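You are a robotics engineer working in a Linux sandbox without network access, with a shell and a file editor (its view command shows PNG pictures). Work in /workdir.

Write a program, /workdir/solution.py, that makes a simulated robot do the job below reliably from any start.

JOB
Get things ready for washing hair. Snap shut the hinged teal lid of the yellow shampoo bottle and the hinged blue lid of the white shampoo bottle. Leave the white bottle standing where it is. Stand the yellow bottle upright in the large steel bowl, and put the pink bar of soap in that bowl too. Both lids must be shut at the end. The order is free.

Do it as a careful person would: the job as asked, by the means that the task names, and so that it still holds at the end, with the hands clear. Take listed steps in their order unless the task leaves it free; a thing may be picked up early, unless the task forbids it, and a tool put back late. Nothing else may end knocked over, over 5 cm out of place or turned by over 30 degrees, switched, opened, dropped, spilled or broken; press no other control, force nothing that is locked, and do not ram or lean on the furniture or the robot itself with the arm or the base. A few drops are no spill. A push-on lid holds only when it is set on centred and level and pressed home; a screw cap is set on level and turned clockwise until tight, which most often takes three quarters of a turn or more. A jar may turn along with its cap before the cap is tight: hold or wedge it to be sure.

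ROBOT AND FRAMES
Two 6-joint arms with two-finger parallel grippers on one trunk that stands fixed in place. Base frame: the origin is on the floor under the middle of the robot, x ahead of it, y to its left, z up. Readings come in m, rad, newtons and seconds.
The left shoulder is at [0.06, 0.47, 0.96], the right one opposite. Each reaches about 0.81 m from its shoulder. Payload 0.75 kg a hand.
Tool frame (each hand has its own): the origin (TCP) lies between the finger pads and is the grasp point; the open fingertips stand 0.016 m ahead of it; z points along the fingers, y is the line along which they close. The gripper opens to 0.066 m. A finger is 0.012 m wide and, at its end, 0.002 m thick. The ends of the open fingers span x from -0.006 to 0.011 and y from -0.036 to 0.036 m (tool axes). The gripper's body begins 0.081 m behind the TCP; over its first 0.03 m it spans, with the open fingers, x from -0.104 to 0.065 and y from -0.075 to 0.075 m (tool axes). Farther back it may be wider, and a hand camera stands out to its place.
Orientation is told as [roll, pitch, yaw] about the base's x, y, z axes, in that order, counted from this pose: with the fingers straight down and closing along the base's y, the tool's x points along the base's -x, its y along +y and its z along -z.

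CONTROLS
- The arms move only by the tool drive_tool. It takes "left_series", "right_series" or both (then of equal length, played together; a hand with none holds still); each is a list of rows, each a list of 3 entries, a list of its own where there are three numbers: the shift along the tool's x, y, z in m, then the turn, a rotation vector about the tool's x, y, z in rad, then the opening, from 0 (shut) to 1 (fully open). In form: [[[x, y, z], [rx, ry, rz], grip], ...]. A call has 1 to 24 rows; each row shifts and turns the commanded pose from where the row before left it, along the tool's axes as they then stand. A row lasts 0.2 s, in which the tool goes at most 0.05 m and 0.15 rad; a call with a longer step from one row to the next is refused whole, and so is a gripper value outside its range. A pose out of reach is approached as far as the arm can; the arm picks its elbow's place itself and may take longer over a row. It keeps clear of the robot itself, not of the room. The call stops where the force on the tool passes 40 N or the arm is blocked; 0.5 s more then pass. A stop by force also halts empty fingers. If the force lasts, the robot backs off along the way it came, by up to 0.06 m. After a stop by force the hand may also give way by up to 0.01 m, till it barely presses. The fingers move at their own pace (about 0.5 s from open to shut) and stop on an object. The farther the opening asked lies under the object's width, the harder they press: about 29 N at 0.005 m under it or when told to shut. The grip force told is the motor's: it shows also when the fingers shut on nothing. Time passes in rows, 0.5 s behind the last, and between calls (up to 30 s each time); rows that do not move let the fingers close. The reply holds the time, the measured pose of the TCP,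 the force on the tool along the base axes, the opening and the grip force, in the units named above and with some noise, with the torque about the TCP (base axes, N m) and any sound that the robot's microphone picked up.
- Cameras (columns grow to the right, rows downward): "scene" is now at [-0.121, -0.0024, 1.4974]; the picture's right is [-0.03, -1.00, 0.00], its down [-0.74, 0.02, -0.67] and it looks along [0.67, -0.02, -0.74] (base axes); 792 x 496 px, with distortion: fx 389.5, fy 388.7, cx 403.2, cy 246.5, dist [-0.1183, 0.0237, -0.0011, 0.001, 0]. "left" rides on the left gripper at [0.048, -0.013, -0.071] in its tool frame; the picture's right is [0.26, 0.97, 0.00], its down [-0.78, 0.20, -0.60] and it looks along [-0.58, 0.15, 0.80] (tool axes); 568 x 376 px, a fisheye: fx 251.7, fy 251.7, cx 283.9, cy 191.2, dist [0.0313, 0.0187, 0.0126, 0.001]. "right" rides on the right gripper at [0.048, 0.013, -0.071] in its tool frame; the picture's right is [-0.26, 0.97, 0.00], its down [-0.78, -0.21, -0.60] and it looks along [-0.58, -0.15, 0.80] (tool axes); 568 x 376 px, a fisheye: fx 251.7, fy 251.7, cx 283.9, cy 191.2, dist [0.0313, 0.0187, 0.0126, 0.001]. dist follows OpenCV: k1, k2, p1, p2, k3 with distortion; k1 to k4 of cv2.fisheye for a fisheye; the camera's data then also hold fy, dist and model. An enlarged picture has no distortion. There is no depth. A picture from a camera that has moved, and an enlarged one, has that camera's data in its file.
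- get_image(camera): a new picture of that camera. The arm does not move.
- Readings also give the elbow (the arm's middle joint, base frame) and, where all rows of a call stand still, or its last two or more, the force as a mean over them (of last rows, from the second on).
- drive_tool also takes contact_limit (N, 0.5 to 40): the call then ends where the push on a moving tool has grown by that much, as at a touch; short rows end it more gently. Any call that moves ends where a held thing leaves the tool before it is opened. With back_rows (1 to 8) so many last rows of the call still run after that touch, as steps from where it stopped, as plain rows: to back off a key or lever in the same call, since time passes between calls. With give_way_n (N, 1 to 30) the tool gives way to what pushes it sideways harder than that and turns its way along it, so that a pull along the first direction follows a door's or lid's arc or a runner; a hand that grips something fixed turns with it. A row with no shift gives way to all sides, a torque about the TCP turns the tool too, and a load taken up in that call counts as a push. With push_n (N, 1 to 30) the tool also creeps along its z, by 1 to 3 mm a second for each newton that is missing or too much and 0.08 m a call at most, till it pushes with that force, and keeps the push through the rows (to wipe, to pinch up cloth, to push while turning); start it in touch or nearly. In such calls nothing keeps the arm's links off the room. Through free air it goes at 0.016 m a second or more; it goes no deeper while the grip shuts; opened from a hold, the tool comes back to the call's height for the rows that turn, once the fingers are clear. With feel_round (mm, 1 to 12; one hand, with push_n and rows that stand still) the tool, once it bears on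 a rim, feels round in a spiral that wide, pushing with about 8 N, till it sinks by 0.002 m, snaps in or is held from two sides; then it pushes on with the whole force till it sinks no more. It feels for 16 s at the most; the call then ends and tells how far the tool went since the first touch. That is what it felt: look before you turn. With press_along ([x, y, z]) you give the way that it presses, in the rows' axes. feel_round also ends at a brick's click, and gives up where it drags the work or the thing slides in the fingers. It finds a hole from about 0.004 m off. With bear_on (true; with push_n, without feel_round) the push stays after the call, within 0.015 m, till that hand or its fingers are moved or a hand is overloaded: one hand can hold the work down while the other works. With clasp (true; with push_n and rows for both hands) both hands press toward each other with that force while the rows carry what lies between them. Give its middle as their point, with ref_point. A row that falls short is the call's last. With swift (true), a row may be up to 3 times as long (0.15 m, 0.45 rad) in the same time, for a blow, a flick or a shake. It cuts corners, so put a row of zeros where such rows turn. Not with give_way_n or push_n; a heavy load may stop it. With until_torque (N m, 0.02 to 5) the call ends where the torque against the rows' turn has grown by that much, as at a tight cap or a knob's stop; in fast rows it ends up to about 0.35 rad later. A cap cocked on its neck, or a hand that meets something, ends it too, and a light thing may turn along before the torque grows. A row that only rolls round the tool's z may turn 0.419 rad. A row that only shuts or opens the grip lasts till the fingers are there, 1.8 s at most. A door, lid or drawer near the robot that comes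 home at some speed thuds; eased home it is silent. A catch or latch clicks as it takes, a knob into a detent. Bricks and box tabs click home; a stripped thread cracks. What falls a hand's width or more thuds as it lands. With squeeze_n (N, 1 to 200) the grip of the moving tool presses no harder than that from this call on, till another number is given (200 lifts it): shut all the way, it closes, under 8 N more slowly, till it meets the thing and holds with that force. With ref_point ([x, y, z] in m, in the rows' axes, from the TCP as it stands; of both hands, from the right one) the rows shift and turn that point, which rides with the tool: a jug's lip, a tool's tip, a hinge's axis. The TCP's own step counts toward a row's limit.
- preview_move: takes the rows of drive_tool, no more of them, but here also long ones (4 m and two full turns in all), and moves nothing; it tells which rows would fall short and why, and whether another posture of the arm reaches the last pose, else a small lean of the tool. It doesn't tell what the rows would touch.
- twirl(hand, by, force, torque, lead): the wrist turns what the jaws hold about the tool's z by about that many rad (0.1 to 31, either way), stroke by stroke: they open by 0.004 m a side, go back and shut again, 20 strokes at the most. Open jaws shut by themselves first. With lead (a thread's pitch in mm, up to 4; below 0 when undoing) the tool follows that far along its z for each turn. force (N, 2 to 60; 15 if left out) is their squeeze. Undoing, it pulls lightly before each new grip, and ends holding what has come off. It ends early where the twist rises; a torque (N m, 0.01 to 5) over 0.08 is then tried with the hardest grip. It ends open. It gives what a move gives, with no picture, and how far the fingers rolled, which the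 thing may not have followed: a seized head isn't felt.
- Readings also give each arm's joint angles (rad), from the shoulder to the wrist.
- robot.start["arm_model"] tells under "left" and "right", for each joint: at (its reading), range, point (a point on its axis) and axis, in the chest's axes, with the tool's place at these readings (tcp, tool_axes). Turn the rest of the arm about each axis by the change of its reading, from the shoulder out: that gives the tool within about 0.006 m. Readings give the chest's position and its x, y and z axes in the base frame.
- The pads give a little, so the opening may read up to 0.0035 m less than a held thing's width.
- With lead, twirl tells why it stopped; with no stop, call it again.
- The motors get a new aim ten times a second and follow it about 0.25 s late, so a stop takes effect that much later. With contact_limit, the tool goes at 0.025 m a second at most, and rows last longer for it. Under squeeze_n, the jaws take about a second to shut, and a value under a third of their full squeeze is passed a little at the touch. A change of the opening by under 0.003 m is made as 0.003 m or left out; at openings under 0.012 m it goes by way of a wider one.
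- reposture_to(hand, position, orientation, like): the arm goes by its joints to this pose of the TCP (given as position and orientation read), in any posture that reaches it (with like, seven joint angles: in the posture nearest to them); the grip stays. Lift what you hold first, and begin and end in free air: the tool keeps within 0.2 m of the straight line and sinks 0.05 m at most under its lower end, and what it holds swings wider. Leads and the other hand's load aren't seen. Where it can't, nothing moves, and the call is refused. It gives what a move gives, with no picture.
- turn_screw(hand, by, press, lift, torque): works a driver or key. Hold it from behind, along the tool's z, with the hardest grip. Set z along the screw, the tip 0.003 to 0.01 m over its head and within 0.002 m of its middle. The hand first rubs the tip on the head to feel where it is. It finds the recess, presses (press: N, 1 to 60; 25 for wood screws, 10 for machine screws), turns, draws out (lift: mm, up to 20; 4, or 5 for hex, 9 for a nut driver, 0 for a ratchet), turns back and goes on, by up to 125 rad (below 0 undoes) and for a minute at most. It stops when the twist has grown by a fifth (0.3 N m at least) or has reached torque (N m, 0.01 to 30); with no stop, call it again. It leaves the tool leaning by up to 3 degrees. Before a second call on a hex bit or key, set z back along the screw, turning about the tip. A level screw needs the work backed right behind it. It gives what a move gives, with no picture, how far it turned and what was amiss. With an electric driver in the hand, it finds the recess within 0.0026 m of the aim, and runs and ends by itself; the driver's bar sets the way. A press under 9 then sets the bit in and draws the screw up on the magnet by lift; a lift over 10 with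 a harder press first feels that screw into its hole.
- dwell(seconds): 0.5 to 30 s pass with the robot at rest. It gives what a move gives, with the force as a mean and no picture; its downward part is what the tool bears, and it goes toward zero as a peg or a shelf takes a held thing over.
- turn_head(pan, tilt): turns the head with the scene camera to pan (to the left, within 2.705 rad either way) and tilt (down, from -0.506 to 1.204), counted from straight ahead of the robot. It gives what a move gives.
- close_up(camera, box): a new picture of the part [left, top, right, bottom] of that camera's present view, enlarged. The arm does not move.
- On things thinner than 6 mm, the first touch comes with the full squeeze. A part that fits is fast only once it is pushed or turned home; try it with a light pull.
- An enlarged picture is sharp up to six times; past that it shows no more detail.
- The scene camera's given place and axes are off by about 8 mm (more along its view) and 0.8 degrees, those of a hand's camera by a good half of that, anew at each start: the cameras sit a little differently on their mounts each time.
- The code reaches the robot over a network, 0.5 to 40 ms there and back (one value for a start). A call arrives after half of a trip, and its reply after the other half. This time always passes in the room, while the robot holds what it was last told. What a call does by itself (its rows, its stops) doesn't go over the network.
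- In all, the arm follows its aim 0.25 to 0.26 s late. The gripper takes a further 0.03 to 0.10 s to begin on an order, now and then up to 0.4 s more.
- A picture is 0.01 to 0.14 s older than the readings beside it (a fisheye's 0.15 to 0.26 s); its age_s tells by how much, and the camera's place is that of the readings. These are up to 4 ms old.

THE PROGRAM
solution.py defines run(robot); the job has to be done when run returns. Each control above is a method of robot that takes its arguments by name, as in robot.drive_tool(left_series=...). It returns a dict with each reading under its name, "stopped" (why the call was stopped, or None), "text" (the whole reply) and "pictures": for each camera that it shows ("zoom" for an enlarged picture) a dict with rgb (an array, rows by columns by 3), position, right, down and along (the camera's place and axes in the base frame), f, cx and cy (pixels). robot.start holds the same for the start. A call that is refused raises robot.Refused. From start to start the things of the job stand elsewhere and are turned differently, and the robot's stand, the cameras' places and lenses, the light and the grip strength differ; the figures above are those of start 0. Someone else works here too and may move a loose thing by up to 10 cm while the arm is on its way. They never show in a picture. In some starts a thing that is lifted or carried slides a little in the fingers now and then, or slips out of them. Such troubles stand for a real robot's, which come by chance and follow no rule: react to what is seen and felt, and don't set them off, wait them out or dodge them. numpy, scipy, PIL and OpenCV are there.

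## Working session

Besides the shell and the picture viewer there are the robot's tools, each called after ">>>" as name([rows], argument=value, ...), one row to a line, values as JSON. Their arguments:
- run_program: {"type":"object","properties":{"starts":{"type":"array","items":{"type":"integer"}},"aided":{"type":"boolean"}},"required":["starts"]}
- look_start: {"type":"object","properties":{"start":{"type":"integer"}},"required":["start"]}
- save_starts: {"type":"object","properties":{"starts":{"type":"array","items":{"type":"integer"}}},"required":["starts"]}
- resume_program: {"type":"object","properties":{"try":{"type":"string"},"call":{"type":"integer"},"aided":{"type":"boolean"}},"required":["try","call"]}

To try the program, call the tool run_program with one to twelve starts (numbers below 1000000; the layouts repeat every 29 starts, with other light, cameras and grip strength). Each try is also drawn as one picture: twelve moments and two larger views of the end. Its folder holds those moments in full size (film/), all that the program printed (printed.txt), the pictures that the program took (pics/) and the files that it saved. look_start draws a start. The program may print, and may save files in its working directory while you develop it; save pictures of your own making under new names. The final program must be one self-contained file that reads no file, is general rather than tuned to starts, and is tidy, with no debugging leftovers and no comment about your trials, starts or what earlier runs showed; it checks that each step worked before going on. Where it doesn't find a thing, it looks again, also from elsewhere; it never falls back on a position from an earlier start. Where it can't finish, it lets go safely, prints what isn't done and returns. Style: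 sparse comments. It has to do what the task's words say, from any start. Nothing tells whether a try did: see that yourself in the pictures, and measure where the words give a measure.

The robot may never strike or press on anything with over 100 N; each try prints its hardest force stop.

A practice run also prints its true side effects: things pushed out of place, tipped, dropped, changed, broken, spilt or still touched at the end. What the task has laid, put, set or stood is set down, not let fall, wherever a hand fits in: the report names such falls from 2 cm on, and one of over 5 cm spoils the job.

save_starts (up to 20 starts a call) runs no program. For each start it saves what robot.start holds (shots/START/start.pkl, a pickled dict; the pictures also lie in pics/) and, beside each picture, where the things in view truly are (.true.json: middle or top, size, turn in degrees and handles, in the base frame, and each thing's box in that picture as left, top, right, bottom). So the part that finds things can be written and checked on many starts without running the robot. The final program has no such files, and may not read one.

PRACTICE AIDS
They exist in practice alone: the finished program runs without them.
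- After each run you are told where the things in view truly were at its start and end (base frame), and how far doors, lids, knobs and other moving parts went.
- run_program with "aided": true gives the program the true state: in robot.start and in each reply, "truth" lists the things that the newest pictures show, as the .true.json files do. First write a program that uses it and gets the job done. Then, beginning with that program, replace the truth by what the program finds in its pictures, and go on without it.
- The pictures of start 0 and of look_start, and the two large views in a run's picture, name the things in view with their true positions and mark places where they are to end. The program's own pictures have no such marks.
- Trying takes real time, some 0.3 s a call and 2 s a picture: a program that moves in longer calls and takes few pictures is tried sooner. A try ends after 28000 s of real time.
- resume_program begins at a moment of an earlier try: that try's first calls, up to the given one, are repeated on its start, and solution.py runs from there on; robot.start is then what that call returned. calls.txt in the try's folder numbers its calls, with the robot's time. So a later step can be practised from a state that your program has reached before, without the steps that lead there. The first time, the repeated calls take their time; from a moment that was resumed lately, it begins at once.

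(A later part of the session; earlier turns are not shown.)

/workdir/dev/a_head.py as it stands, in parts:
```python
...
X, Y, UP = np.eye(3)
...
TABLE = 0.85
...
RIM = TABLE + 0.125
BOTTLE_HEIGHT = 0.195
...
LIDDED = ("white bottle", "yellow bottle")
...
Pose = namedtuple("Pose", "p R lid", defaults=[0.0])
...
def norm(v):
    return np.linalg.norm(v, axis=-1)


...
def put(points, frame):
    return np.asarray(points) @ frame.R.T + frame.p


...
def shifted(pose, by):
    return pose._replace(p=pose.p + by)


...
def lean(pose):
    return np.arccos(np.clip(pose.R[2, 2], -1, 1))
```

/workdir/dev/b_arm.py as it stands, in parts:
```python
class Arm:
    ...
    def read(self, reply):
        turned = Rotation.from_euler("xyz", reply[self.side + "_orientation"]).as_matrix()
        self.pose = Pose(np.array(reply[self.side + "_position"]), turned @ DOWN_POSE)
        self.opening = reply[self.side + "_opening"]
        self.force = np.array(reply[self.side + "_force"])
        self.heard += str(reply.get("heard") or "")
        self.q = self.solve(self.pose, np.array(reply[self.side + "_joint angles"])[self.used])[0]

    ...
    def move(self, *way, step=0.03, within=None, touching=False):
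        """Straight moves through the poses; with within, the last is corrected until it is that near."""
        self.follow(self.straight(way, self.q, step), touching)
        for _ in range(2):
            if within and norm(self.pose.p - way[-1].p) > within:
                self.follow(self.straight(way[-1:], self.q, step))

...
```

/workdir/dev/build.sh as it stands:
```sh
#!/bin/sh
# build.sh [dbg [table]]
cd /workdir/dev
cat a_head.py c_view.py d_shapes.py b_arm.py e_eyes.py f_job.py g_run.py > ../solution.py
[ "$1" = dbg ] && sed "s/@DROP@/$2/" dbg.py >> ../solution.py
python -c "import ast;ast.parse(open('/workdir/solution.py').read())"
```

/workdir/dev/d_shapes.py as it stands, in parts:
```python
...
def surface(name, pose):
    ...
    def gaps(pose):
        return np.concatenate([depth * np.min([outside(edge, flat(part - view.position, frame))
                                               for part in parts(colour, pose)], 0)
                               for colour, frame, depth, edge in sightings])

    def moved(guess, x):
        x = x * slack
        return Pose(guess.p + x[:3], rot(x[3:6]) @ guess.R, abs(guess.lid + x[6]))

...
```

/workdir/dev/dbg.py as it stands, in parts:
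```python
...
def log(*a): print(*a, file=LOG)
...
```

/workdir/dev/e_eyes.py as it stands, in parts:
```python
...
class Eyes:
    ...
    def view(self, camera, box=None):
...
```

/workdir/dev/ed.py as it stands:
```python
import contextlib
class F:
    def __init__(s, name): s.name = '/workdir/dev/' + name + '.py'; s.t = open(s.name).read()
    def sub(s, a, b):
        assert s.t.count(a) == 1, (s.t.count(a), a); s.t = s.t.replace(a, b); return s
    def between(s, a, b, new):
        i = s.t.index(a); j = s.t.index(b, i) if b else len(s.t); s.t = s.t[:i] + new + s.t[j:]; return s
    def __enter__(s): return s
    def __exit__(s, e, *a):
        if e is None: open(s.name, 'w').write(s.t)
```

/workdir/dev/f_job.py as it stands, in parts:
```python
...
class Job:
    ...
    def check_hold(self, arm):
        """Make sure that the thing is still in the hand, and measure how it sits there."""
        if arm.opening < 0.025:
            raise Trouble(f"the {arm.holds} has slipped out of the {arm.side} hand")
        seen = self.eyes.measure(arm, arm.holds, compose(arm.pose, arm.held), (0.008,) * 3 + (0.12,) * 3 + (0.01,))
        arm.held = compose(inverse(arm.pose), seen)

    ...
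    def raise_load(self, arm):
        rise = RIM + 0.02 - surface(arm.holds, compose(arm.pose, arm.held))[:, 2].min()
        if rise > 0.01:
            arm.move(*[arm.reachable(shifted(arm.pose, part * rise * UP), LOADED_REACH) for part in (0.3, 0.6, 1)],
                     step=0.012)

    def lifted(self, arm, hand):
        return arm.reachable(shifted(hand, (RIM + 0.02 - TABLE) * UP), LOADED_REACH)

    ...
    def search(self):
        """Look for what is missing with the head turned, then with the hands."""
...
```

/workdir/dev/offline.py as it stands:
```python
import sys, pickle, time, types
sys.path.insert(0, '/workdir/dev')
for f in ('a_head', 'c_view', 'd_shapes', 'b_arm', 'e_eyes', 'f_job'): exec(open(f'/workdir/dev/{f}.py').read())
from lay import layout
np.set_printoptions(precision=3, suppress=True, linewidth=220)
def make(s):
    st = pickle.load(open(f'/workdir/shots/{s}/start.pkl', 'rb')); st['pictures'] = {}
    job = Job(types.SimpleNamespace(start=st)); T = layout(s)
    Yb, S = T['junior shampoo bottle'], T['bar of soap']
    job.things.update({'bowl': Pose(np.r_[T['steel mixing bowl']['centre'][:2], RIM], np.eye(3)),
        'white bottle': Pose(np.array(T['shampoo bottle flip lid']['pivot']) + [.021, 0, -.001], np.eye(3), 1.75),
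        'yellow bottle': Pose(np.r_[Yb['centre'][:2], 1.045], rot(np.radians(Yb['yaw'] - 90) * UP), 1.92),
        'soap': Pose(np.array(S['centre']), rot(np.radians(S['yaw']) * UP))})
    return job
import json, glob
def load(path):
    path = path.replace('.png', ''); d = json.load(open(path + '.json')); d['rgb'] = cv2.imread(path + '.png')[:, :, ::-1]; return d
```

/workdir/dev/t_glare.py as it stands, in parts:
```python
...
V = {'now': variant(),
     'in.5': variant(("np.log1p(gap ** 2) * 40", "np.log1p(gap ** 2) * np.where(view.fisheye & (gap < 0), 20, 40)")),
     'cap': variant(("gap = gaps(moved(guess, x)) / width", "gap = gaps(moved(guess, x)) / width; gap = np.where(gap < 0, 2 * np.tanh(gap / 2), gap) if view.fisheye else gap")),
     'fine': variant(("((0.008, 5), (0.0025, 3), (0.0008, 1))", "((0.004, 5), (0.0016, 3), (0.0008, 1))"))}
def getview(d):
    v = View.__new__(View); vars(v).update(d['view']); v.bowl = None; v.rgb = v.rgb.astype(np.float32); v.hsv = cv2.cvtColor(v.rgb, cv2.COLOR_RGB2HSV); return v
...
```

```bash
cd /workdir/dev; cat > /tmp/g.py <<'E'
import pickle, numpy as np
np.set_printoptions(precision=1, suppress=True, linewidth=200)
R = pickle.load(open('/tmp/glare.pkl', 'rb'))
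for f, name, t, o in R:
    if max(o['now'][1], o['cap'][1]) > 8 or np.linalg.norm(o['now'][2] - o['cap'][2]) > .0045 or abs(o['now'][3]) > 12 or abs(o['cap'][3]) > 12:
        print(f[14:-4], name[0], t[2], *[f"| {k} q{o[k][0]:.2f} l{o[k][1]:.0f} lid{o[k][3]:.0f} y{o[k][4]:.0f} e{((o[k][2] - t[0]) * 1e3).round()}" for k in ('now', 'cap')])
for k in R[0][3]:
    op = [r for r in R if (r[2][2] or 0) > 60]
    e = np.array([r[3][k][2] - r[2][0] for r in R if r[3][k][1] < 30]) * 1e3
    print(k, 'yaw open', np.percentile([abs(r[3][k][4]) for r in op], [50, 90, 99]), 'pos', np.percentile(np.linalg.norm(e, axis=1), [50, 90, 99]), e.mean(0))
E
python /tmp/g.py
```

```text
042_start177/fit05 w 100.0 | now q0.88 l4 lid-15 y4 e[-0. -0. -4.] | cap q0.87 l3 lid-7 y2 e[-0. -1. -4.]
043_start182/fit07 w 100.0 | now q0.92 l8 lid7 y-1 e[ 7. -2.  1.] | cap q0.85 l4 lid1 y-1 e[ 7. -2.  3.]
043_start182/fit11 w 26.6 | now q0.93 l4 lid10 y5 e[ 2. -5. -7.] | cap q0.94 l4 lid12 y5 e[ 3. -5. -7.]
043_start187/fit07 w 57.5 | now q0.75 l9 lid10 y-0 e[-3. -1. -8.] | cap q0.69 l3 lid3 y0 e[-4. -1. -5.]
043_start199/fit17 y 54.5 | now q0.69 l8 lid2 y-9 e[6. 2. 2.] | cap q0.66 l2 lid0 y-5 e[3. 4. 6.]
043_start236/fit64 y 5.2 | now q0.94 l4 lid6 y-5 e[1. 6. 5.] | cap q0.85 l4 lid16 y5 e[1. 5. 5.]
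045_start167/fit55 y -0.0 | now q0.92 l9 lid4 y15 e[8. 5. 5.] | cap q0.92 l8 lid4 y15 e[8. 4. 5.]
045_start167/fit56 y -0.0 | now q0.92 l9 lid5 y15 e[9. 5. 5.] | cap q0.91 l8 lid5 y15 e[8. 4. 5.]
045_start208/fit15 y 52.4 | now q0.78 l5 lid-0 y-5 e[-4.  3. -3.] | cap q0.74 l7 lid-4 y3 e[-4.  7. -1.]
048_start232/fit95 y -0.0 | now q0.62 l68 lid9 y-74 e[-2. -4.  8.] | cap q0.60 l66 lid9 y-64 e[-6. -3. 11.]
048_start232/fit96 y -0.0 | now q0.70 l70 lid9 y-82 e[-2. -2.  7.] | cap q0.68 l67 lid9 y-72 e[-5. -2.  9.]
048_start232/fit97 y -0.0 | now q0.67 l77 lid9 y74 e[-2.  1.  6.] | cap q0.68 l78 lid9 y75 e[-3.  1.  7.]
048_start261/fit06 w 100.0 | now q0.84 l1 lid-14 y4 e[-5.  7.  2.] | cap q0.84 l2 lid-14 y5 e[-6.  7.  2.]
049_start261/fit06 w 100.0 | now q0.91 l8 lid8 y0 e[-3.  7. -3.] | cap q0.86 l3 lid0 y0 e[-4.  7. -1.]
049_start261/fit07 w 100.0 | now q0.92 l8 lid8 y0 e[-3.  7. -3.] | cap q0.86 l3 lid0 y0 e[-4.  7. -1.]
049_start261/fit48 y -0.0 | now q0.93 l9 lid2 y1 e[ 4. -4. 11.] | cap q0.89 l5 lid3 y5 e[ 3. -6. 10.]
050_start231/fit06 w 100.0 | now q0.80 l4 lid-17 y2 e[ 4. -7. -7.] | cap q0.78 l3 lid-7 y-1 e[ 4. -8. -7.]
050_start231/fit07 w 100.0 | now q0.79 l4 lid-17 y2 e[ 4. -7. -7.] | cap q0.76 l3 lid-7 y-0 e[ 4. -7. -6.]
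051_start251/fit16 y 52.3 | now q0.65 l9 lid5 y-2 e[-1. 11. -9.] | cap q0.62 l6 lid3 y1 e[-1. 11. -9.]
051_start257/fit06 w 100.0 | now q0.82 l4 lid-12 y4 e[-3.  7.  1.] | cap q0.84 l4 lid-11 y4 e[-3.  7.  1.]
052_start254/fit25 y -0.0 | now q0.88 l8 lid2 y6 e[-2. -7. -2.] | cap q0.87 l8 lid2 y6 e[-2. -6. -2.]
052_start257/fit06 w 100.0 | now q0.85 l4 lid-13 y4 e[-2.  7.  1.] | cap q0.83 l3 lid-5 y2 e[-2.  6.  1.]
053_start167/fit40 y -0.0 | now q0.78 l4 lid4 y3 e[7. 4. 7.] | cap q0.80 l3 lid4 y10 e[ 2. -2.  5.]
053_start167/fit41 y -0.0 | now q0.81 l5 lid4 y3 e[8. 5. 7.] | cap q0.83 l3 lid4 y7 e[ 4. -1.  6.]
054_start229/fit07 w 55.2 | now q0.78 l8 lid4 y-2 e[  4. -13.  -8.] | cap q0.77 l7 lid1 y-3 e[  3. -14.  -7.]
055_start306/fit08 w 100.0 | now q0.81 l4 lid-13 y2 e[ 3. -7. -6.] | cap q0.81 l4 lid-5 y1 e[ 3. -7. -6.]
055_start310/fit14 y 110.0 | now q0.79 l16 lid7 y-8 e[-1.  2. -1.] | cap q0.80 l2 lid0 y-1 e[-0.  2.  4.]
055_start310/fit16 y 110.0 | now q0.81 l18 lid8 y-9 e[-1.  3. -1.] | cap q0.79 l2 lid0 y-1 e[-0.  3.  4.]
055_start310/fit20 y 110.0 | now q0.83 l20 lid9 y-9 e[-0.  3. -1.] | cap q0.77 l2 lid-0 y-1 e[0. 2. 4.]
055_start310/fit22 y 110.0 | now q0.80 l20 lid9 y-10 e[-1.  3. -2.] | cap q0.76 l1 lid1 y-1 e[-0.  3.  4.]
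055_start310/fit26 y 110.0 | now q0.81 l13 lid5 y-6 e[1. 1. 1.] | cap q0.83 l4 lid-1 y-1 e[1. 2. 5.]
055_start310/fit27 y 110.0 | now q0.80 l8 lid7 y-13 e[-2. -1.  0.] | cap q0.82 l4 lid-0 y-2 e[0. 3. 5.]
055_start310/fit29 y 110.0 | now q0.69 l21 lid8 y-11 e[ 3. 16.  2.] | cap q0.72 l1 lid1 y-2 e[1. 1. 2.]
055_start311/fit04 w 100.0 | now q0.78 l7 lid-32 y5 e[ 1. 20.  9.] | cap q0.76 l5 lid3 y3 e[-1. 19. 10.]
055_start311/fit05 w 100.0 | now q0.79 l8 lid-29 y7 e[ 1. 18.  9.] | cap q0.76 l5 lid2 y3 e[-0. 18. 10.]
now yaw open [1.7 4.1 7.5] pos [ 6.4 16.6 26.6] [-0.1 -0.  -0.8]
in.5 yaw open [1.6 3.8 6. ] pos [ 6.4 17.  26.7] [-0.8  0.2 -0.4]
cap yaw open [1.5 3.7 5.8] pos [ 6.3 16.5 26.5] [-0.3  0.  -0.6]
fine yaw open [1.7 4.1 6.8] pos [ 6.4 16.5 26.6] [-0.1 -0.  -0.8]
tight yaw open [1.5 3.8 5.8] pos [ 6.4 16.5 26.3] [-0.2 -0.  -0.7]
```

```bash
cd /workdir/dev; cat > t_glare2.py <<'E'
from t_glare import *
def one(f):
    d = pickle.load(open(f, 'rb'))
    if 'sight' in d['callers'] or d['truth'] is None: return None
    v = getview(d); out = {}
    for k in ('now', 'cap'):
        p, q = V[k](v, d['name'], [Pose(*g) for g in d['guesses']], d['slack'])
        if p is None: return None
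        out[k] = (q, np.degrees(lean(p)), p.p, p.R)
    return f, d['callers'], d['truth'], d['tilt'], out
if __name__ == '__main__':
    F = sorted(glob.glob('/workdir/runs/0[345]*/fit*.pkl'))
    R = [r for r in Pool(2).map(one, F, 8) if r]; print(len(R))
    for k in ('now', 'cap'):
        q = np.array([r[4][k][0] for r in R]); e = np.array([norm(r[4][k][2] - r[2][0]) for r in R]) * 1e3
        dl = np.array([r[4][k][1] - (r[3] or 0) for r in R])
        print(k, 'q', np.percentile(q, [0, 1, 5, 50]).round(2), 'e', np.percentile(e, [50, 90, 99]).round(1), 'lean', np.percentile(abs(dl), [50, 90, 99]).round(1))
    for f, c, t, tilt, o in R:
        if norm(o['now'][2] - o['cap'][2]) > .004 or min(o['now'][0], o['cap'][0]) < .55:
            print(f[14:-4], c[1:], tilt, *[f"| {k} q{o[k][0]:.2f} l{o[k][1]:.0f} e{((o[k][2] - t[0]) * 1e3).round()}" for k in o])
E
time python t_glare2.py
```

```text
609
now q [0.11 0.39 0.63 0.86] e [ 9.  15.  31.4] lean [ 2.9  6.4 16.7]
cap q [0.11 0.43 0.62 0.86] e [ 9.1 15.  31.6] lean [ 2.9  5.7 12.3]
033_start158/fit20 ['look', 'press'] 0 | now q0.78 l4 e[ 6. -2.  1.] | cap q0.71 l2 e[ 2. -1.  1.]
033_start161/fit45 ['let_go', 'stand_bottle'] 0 | now q0.49 l9 e[ -4. -19.  -6.] | cap q0.48 l6 e[ -6. -17.  -9.]
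034_start164/fit100 ['let_go', 'put_back'] 56 | now q0.60 l15 e[-1. 16. 52.] | cap q0.45 l9 e[-1. 24. 56.]
034_start164/fit111 ['check_hold', 'right_bottle'] 33 | now q0.42 l13 e[ 2.  1. 29.] | cap q0.57 l30 e[ 4. -0. 25.]
034_start164/fit114 ['let_go', 'put_back'] 55 | now q0.54 l9 e[ 0. 25. 58.] | cap q0.45 l8 e[ 0. 30. 59.]
034_start164/fit49 ['check_hold', 'right_bottle'] 16 | now q0.64 l26 e[6. 1. 7.] | cap q0.49 l25 e[ 6.  6. 12.]
034_start164/fit69 ['let_go', 'put_back'] 55 | now q0.11 l34 e[14. 78. 98.] | cap q0.47 l40 e[  2.  74. 107.]
034_start164/fit87 ['let_go', 'put_back'] 58 | now q0.46 l51 e[53. 72. 74.] | cap q0.37 l49 e[55. 72. 75.]
034_start164/fit96 ['check_hold', 'right_bottle'] 38 | now q0.49 l38 e[  3. -12.  27.] | cap q0.50 l38 e[  3. -10.  27.]
034_start166/fit54 ['let_go', 'stand_bottle'] 2 | now q0.75 l9 e[-3. 22. 14.] | cap q0.78 l9 e[-6. 25. 14.]
034_start167/fit47 ['let_go', 'stand_bottle'] 0 | now q0.62 l2 e[ 11. -10.   2.] | cap q0.59 l5 e[ 2. -5. -1.]
034_start172/fit39 ['check_hold', 'take_bottle'] 1 | now q0.72 l10 e[ 5. 10. -3.] | cap q0.72 l3 e[-2. -2. -3.]
039_start164/fit25 ['let_go', 'put_back'] 66 | now q0.28 l58 e[ 36. -32.  61.] | cap q0.31 l50 e[ 37. -37.  79.]
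042_start175/fit43 ['check_hold', 'stand_bottle'] 6 | now q0.66 l6 e[-7. -6.  8.] | cap q0.72 l7 e[-11.  -4.   7.]
045_start167/fit82 ['let_go', 'stand_bottle'] 0 | now q0.47 l6 e[ 6. -7. -1.] | cap q0.45 l5 e[ 3. -5. -3.]
045_start236/fit52 ['undo_turn', 'stand_bottle'] 3 | now q0.56 l8 e[10.  1.  6.] | cap q0.44 l4 e[10.  0.  5.]
046_start167/fit63 ['let_go', 'stand_bottle'] 1 | now q0.52 l6 e[ 1. -4. -3.] | cap q0.55 l7 e[ 1. -3. -4.]
048_start232/fit69 ['let_go', 'right_bottle'] 2 | now q0.39 l4 e[-30.  19.  36.] | cap q0.21 l3 e[-24.  16.  31.]
048_start261/fit71 ['undo_turn', 'stand_bottle'] 1 | now q0.83 l9 e[ 2. -9. -8.] | cap q0.80 l7 e[-4. -5. -8.]
049_start225/fit48 ['let_go', 'stand_bottle'] 1 | now q0.53 l5 e[ 3. -5. -5.] | cap q0.53 l5 e[ 3. -5. -5.]
049_start229/fit41 ['check_hold', 'right_bottle'] 25 | now q0.31 l15 e[ 6.  8. -0.] | cap q0.37 l23 e[ 0. -1. -4.]
049_start229/fit45 ['check_hold', 'stand_bottle'] 25 | now q0.48 l6 e[-5. -4.  0.] | cap q0.58 l20 e[-6. -2. -4.]
049_start229/fit47 ['undo_turn', 'stand_bottle'] 1 | now q0.37 l22 e[-8. -4.  4.] | cap q0.40 l19 e[-9. -2.  1.]
049_start229/fit51 ['check_hold', 'stand_bottle'] 5 | now q0.42 l19 e[ 1. -5. 11.] | cap q0.45 l3 e[-0. -4.  4.]
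049_start229/fit55 ['check_hold', 'stand_bottle'] 5 | now q0.43 l20 e[ 1. -6. 11.] | cap q0.43 l3 e[-1. -4.  4.]
049_start229/fit59 ['check_hold', 'stand_bottle'] 5 | now q0.39 l17 e[ 1. -6. 11.] | cap q0.46 l3 e[-1. -5.  4.]
049_start229/fit63 ['check_hold', 'stand_bottle'] 5 | now q0.36 l19 e[ 1. -5. 11.] | cap q0.45 l3 e[-1. -4.  4.]
051_start240/fit28 ['check_hold', 'lift_bottle'] 2 | now q0.78 l4 e[-5. -2.  6.] | cap q0.72 l4 e[-10.  -1.   7.]
051_start240/fit29 ['check_hold', 'stand_bottle'] 4 | now q0.79 l1 e[-4. -4.  6.] | cap q0.77 l1 e[-8. -1.  7.]
051_start240/fit31 ['undo_turn', 'stand_bottle'] 1 | now q0.73 l4 e[-5. -4.  6.] | cap q0.81 l5 e[-9. -2.  7.]
051_start251/fit29 ['undo_turn', 'stand_bottle'] 1 | now q0.84 l4 e[ 6. 11. -0.] | cap q0.68 l6 e[ 2. 12. -0.]
052_start254/fit26 ['check_hold', 'lift_bottle'] 1 | now q0.69 l15 e[-1. -7.  0.] | cap q0.66 l4 e[-1. -7. -4.]
052_start254/fit39 ['let_go', 'put_down'] 0 | now q0.51 l17 e[-2. -4.  3.] | cap q0.46 l10 e[-2. -3.  0.]
052_start254/fit62 ['let_go', 'stand_bottle'] 0 | now q0.55 l5 e[ 5. -6. -4.] | cap q0.53 l5 e[ 5. -6. -4.]
055_start301/fit38 ['let_go', 'stand_bottle'] 0 | now q0.69 l11 e[-1. -3.  2.] | cap q0.51 l4 e[-1. -3. -0.]
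055_start302/fit33 ['check_hold', 'stand_bottle'] 7 | now q0.71 l4 e[10. -3.  5.] | cap q0.69 l3 e[4. 0. 4.]
055_start302/fit36 ['let_go', 'stand_bottle'] 0 | now q0.68 l11 e[12. -1.  7.] | cap q0.64 l12 e[7. 2. 5.]
055_start311/fit59 ['check_hold', 'stand_bottle'] 4 | now q0.59 l6 e[-0.  2. 14.] | cap q0.63 l7 e[-5.  3. 10.]
055_start311/fit62 ['let_go', 'stand_bottle'] 4 | now q0.15 l4 e[-12.  12.  13.] | cap q0.11 l3 e[-20.  16.   2.]
real	0m38.578s
user	1m6.853s
sys	0m7.480s
```

```bash
cd /workdir; cat > dev/an_top.py <<'E'
import glob, re, sys, numpy as np
rows = []
for d in sorted(glob.glob('/workdir/runs/' + sys.argv[1])):
    try: L = open(d + '/log.txt').read().split('\n')
    except OSError: continue
    z = None; b = None
    for i, l in enumerate(L):
        m = re.search(r' y\[([^]]*)\]', l)
        if m: z = eval(m[1])[2]
        if l.startswith('> stand_bottle') and z and z > 1.03:
            nxt = [x for x in L[i + 1:i + 4] if re.search(r' y\[', x)]
            if nxt:
                z2 = eval(re.search(r' y\[([^]]*)\]', nxt[0])[1])[2]
                rows.append((round((z - 1.072) * 1e3), round((z2 - 1.072) * 1e3), d[14:], 'BOWL' if ' b[' in nxt[0] else ''))
A = np.array([r[:2] for r in rows]); print(len(A), np.percentile(A, [0, 5, 25, 50, 95], axis=0).T)
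print(sorted(rows, key=lambda r: min(r[:2]))[:14]); print([r for r in rows if r[3]])
E
python dev/an_top.py '0[345]*'
```

```text
141 [[-1. 16. 20. 22. 27.]
 [-1. 11. 16. 20. 30.]]
[(-1, -1, '055_start308', 'BOWL'), (1, 21, '048_start290', ''), (18, 3, '051_start240', ''), (19, 4, '034_start166', ''), (6, 25, '049_start229', ''), (6, 18, '055_start311', ''), (20, 7, '043_start187', ''), (19, 7, '055_start311', ''), (12, 8, '053_start282', ''), (26, 9, '051_start257', ''), (23, 11, '046_start212', ''), (11, 16, '055_start308', ''), (16, 13, '034_start158', ''), (21, 13, '048_start241', '')]
[(-1, -1, '055_start308', 'BOWL')]
```

```bash
cd /workdir/dev; cat t_all.py; cp f_job.py /tmp/f_job_before_carry.py; cat > /tmp/e.py <<'E'
from ed import F
with F('a_head') as f:
    f.sub('''RIM = TABLE + 0.125
''', '''RIM = TABLE + 0.125
OVER_RIM = RIM + 0.03
''')
with F('d_shapes') as f:
    f.sub('''        gap = gaps(moved(guess, x)) / width
''', '''        gap = gaps(moved(guess, x)) / width
        if view.fisheye and name in LIDDED:
            # An edge well inside the outline is that of a glare or a finger.
            gap = np.maximum(gap, 2 * np.tanh(gap / 2))
''')
with F('f_job') as f:
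    f.sub("rise = RIM + 0.02 - surface(", "rise = OVER_RIM - surface(")
    f.sub("shifted(hand, (RIM + 0.02 - TABLE) * UP)", "shifted(hand, (OVER_RIM - TABLE) * UP)")
    f.sub('top = self.things["bowl"].p[2] + 0.03 - put(', 'top = OVER_RIM - put(')
    f.sub("top = bowl.p[2] + 0.02 + BOTTLE_HEIGHT", "top = OVER_RIM + BOTTLE_HEIGHT")
    f.sub("rise = RIM + 0.02 - TABLE if inside", "rise = OVER_RIM - TABLE if inside")
    f.sub('''        arm.move(self.lifted(arm, arm.taken_at), step=0.015)
        return arm
''', '''        arm.move(self.lifted(arm, arm.taken_at), step=0.015)
        self.check_hold(arm)
        self.raise_load(arm)
        return arm
''')
E
PYTHONPATH=. python /tmp/e.py
```

```text
from offline import *
from multiprocessing import Pool
def one(s):
    job = make(s); T = job.things; out = {}; D = lambda a: int(round(np.degrees(a)))
    st = lambda arm, way: '%.3f' % max(map(arm.stretch, way))
    for n in LIDDED:
        arm = job.nearer_arm(n); c = job.plan_sweep(arm, n); out['sweep' + n[0]] = (D(c[0]), D(c[1]), st(arm, job.sweep_way(T[n], *c)))
        T[n] = T[n]._replace(lid=0.); R = job.plan_press(arm, n); out['press' + n[0]] = (D(np.arccos(-R[2, 2])), st(arm, job.press_way(T[n], R, .036)))
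    arm = job.left; g, aslant, steep = job.plan_soap(arm); out['soap'] = (D(np.arcsin(-g.R[2, 0])), D(aslant), round(float(g.p[0]), 3), steep, st(arm, job.soap_way(T['soap'], g, aslant, steep)))
    alone = job.plan_lay(arm, inverse(g))[0]; layer = job.right if job.plan_takeover(job.right)[0] + HANDOVER_COST < alone else arm
    az = layer.azimuth(T['bowl'].p); T['soap'] = Pose(np.r_[T['bowl'].p[:2], .869] + .008 * heading(az), rot(az * UP))
    c = job.plan_bottle(arm); way = job.bottle_way(T['yellow bottle'], *c); held = compose(inverse(way[-1]), level(T['yellow bottle']))
    cost, p = job.plan_stand(arm, held, job.room('yellow bottle'), []); w2, shove = job.stand_way(arm, held, *p)
    out['bottle'] = (D(c[0]), D(c[1]), st(arm, way), st(arm, w2), round(float(shove), 3), 'bend %.2f' % arm.posture(w2[-1])[4])
    return out
R = Pool(2).map(one, range(29))
if sys.argv[1] == 'save': pickle.dump(R, open('/tmp/plans.pkl', 'wb')); [print(s, r['soap'], r['bottle']) for s, r in enumerate(R)]
else:
    for s, (a, b) in enumerate(zip(pickle.load(open('/tmp/plans.pkl', 'rb')), R)):
        for k in a:
            if a[k] != b[k]: print(s, k, a[k], '->', b[k])
```

```bash
cd /workdir/dev; cp f_job.py /tmp/f_new.py; cp /tmp/f_job_before_carry.py f_job.py; python t_all.py save > /tmp/plans.txt; cp /tmp/f_new.py f_job.py; python t_all.py cmp; sed -n '5p;19p;22p' /tmp/plans.txt
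```

```text
1 bottle (-15, 63, '0.432', '0.571', 0.04, 'bend 0.35') -> (-15, 63, '0.432', '0.575', 0.04, 'bend 0.35')
2 bottle (-71, 56, '0.461', '0.575', 0.04, 'bend 0.46') -> (-71, 63, '0.447', '0.575', 0.04, 'bend 0.25')
7 bottle (27, 56, '0.435', '0.566', 0.039, 'bend 0.39') -> (27, 56, '0.435', '0.572', 0.039, 'bend 0.39')
8 bottle (40, 56, '0.562', '0.574', 0.047, 'bend 0.41') -> (40, 56, '0.562', '0.575', 0.047, 'bend 0.41')
17 bottle (-70, 56, '0.504', '0.575', 0.04, 'bend 0.45') -> (-70, 63, '0.491', '0.574', 0.04, 'bend 0.24')
25 bottle (43, 63, '0.573', '0.565', 0.047, 'bend 0.35') -> (43, 63, '0.573', '0.571', 0.047, 'bend 0.35')
26 bottle (-63, 56, '0.407', '0.571', 0.04, 'bend 0.40') -> (-63, 56, '0.407', '0.575', 0.04, 'bend 0.40')
27 bottle (41, 63, '0.557', '0.560', 0.039, 'bend 0.31') -> (41, 63, '0.557', '0.566', 0.039, 'bend 0.31')
4 (15, 0, -0.016, 0, '0.525') (-70, 63, '0.535', '0.578', 0.058, 'bend 0.48')
18 (0, 0, 0.022, 0, '0.486') (-79, 63, '0.567', '0.575', 0.039, 'bend 0.42')
21 (15, 0, -0.016, 0, '0.495') (-54, 63, '0.493', '0.575', 0.041, 'bend 0.42')
```

```bash
cd /workdir; dev/build.sh dbg; python -c "import ast;ast.parse(open('solution.py').read())"
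```

```text
(no output)
```

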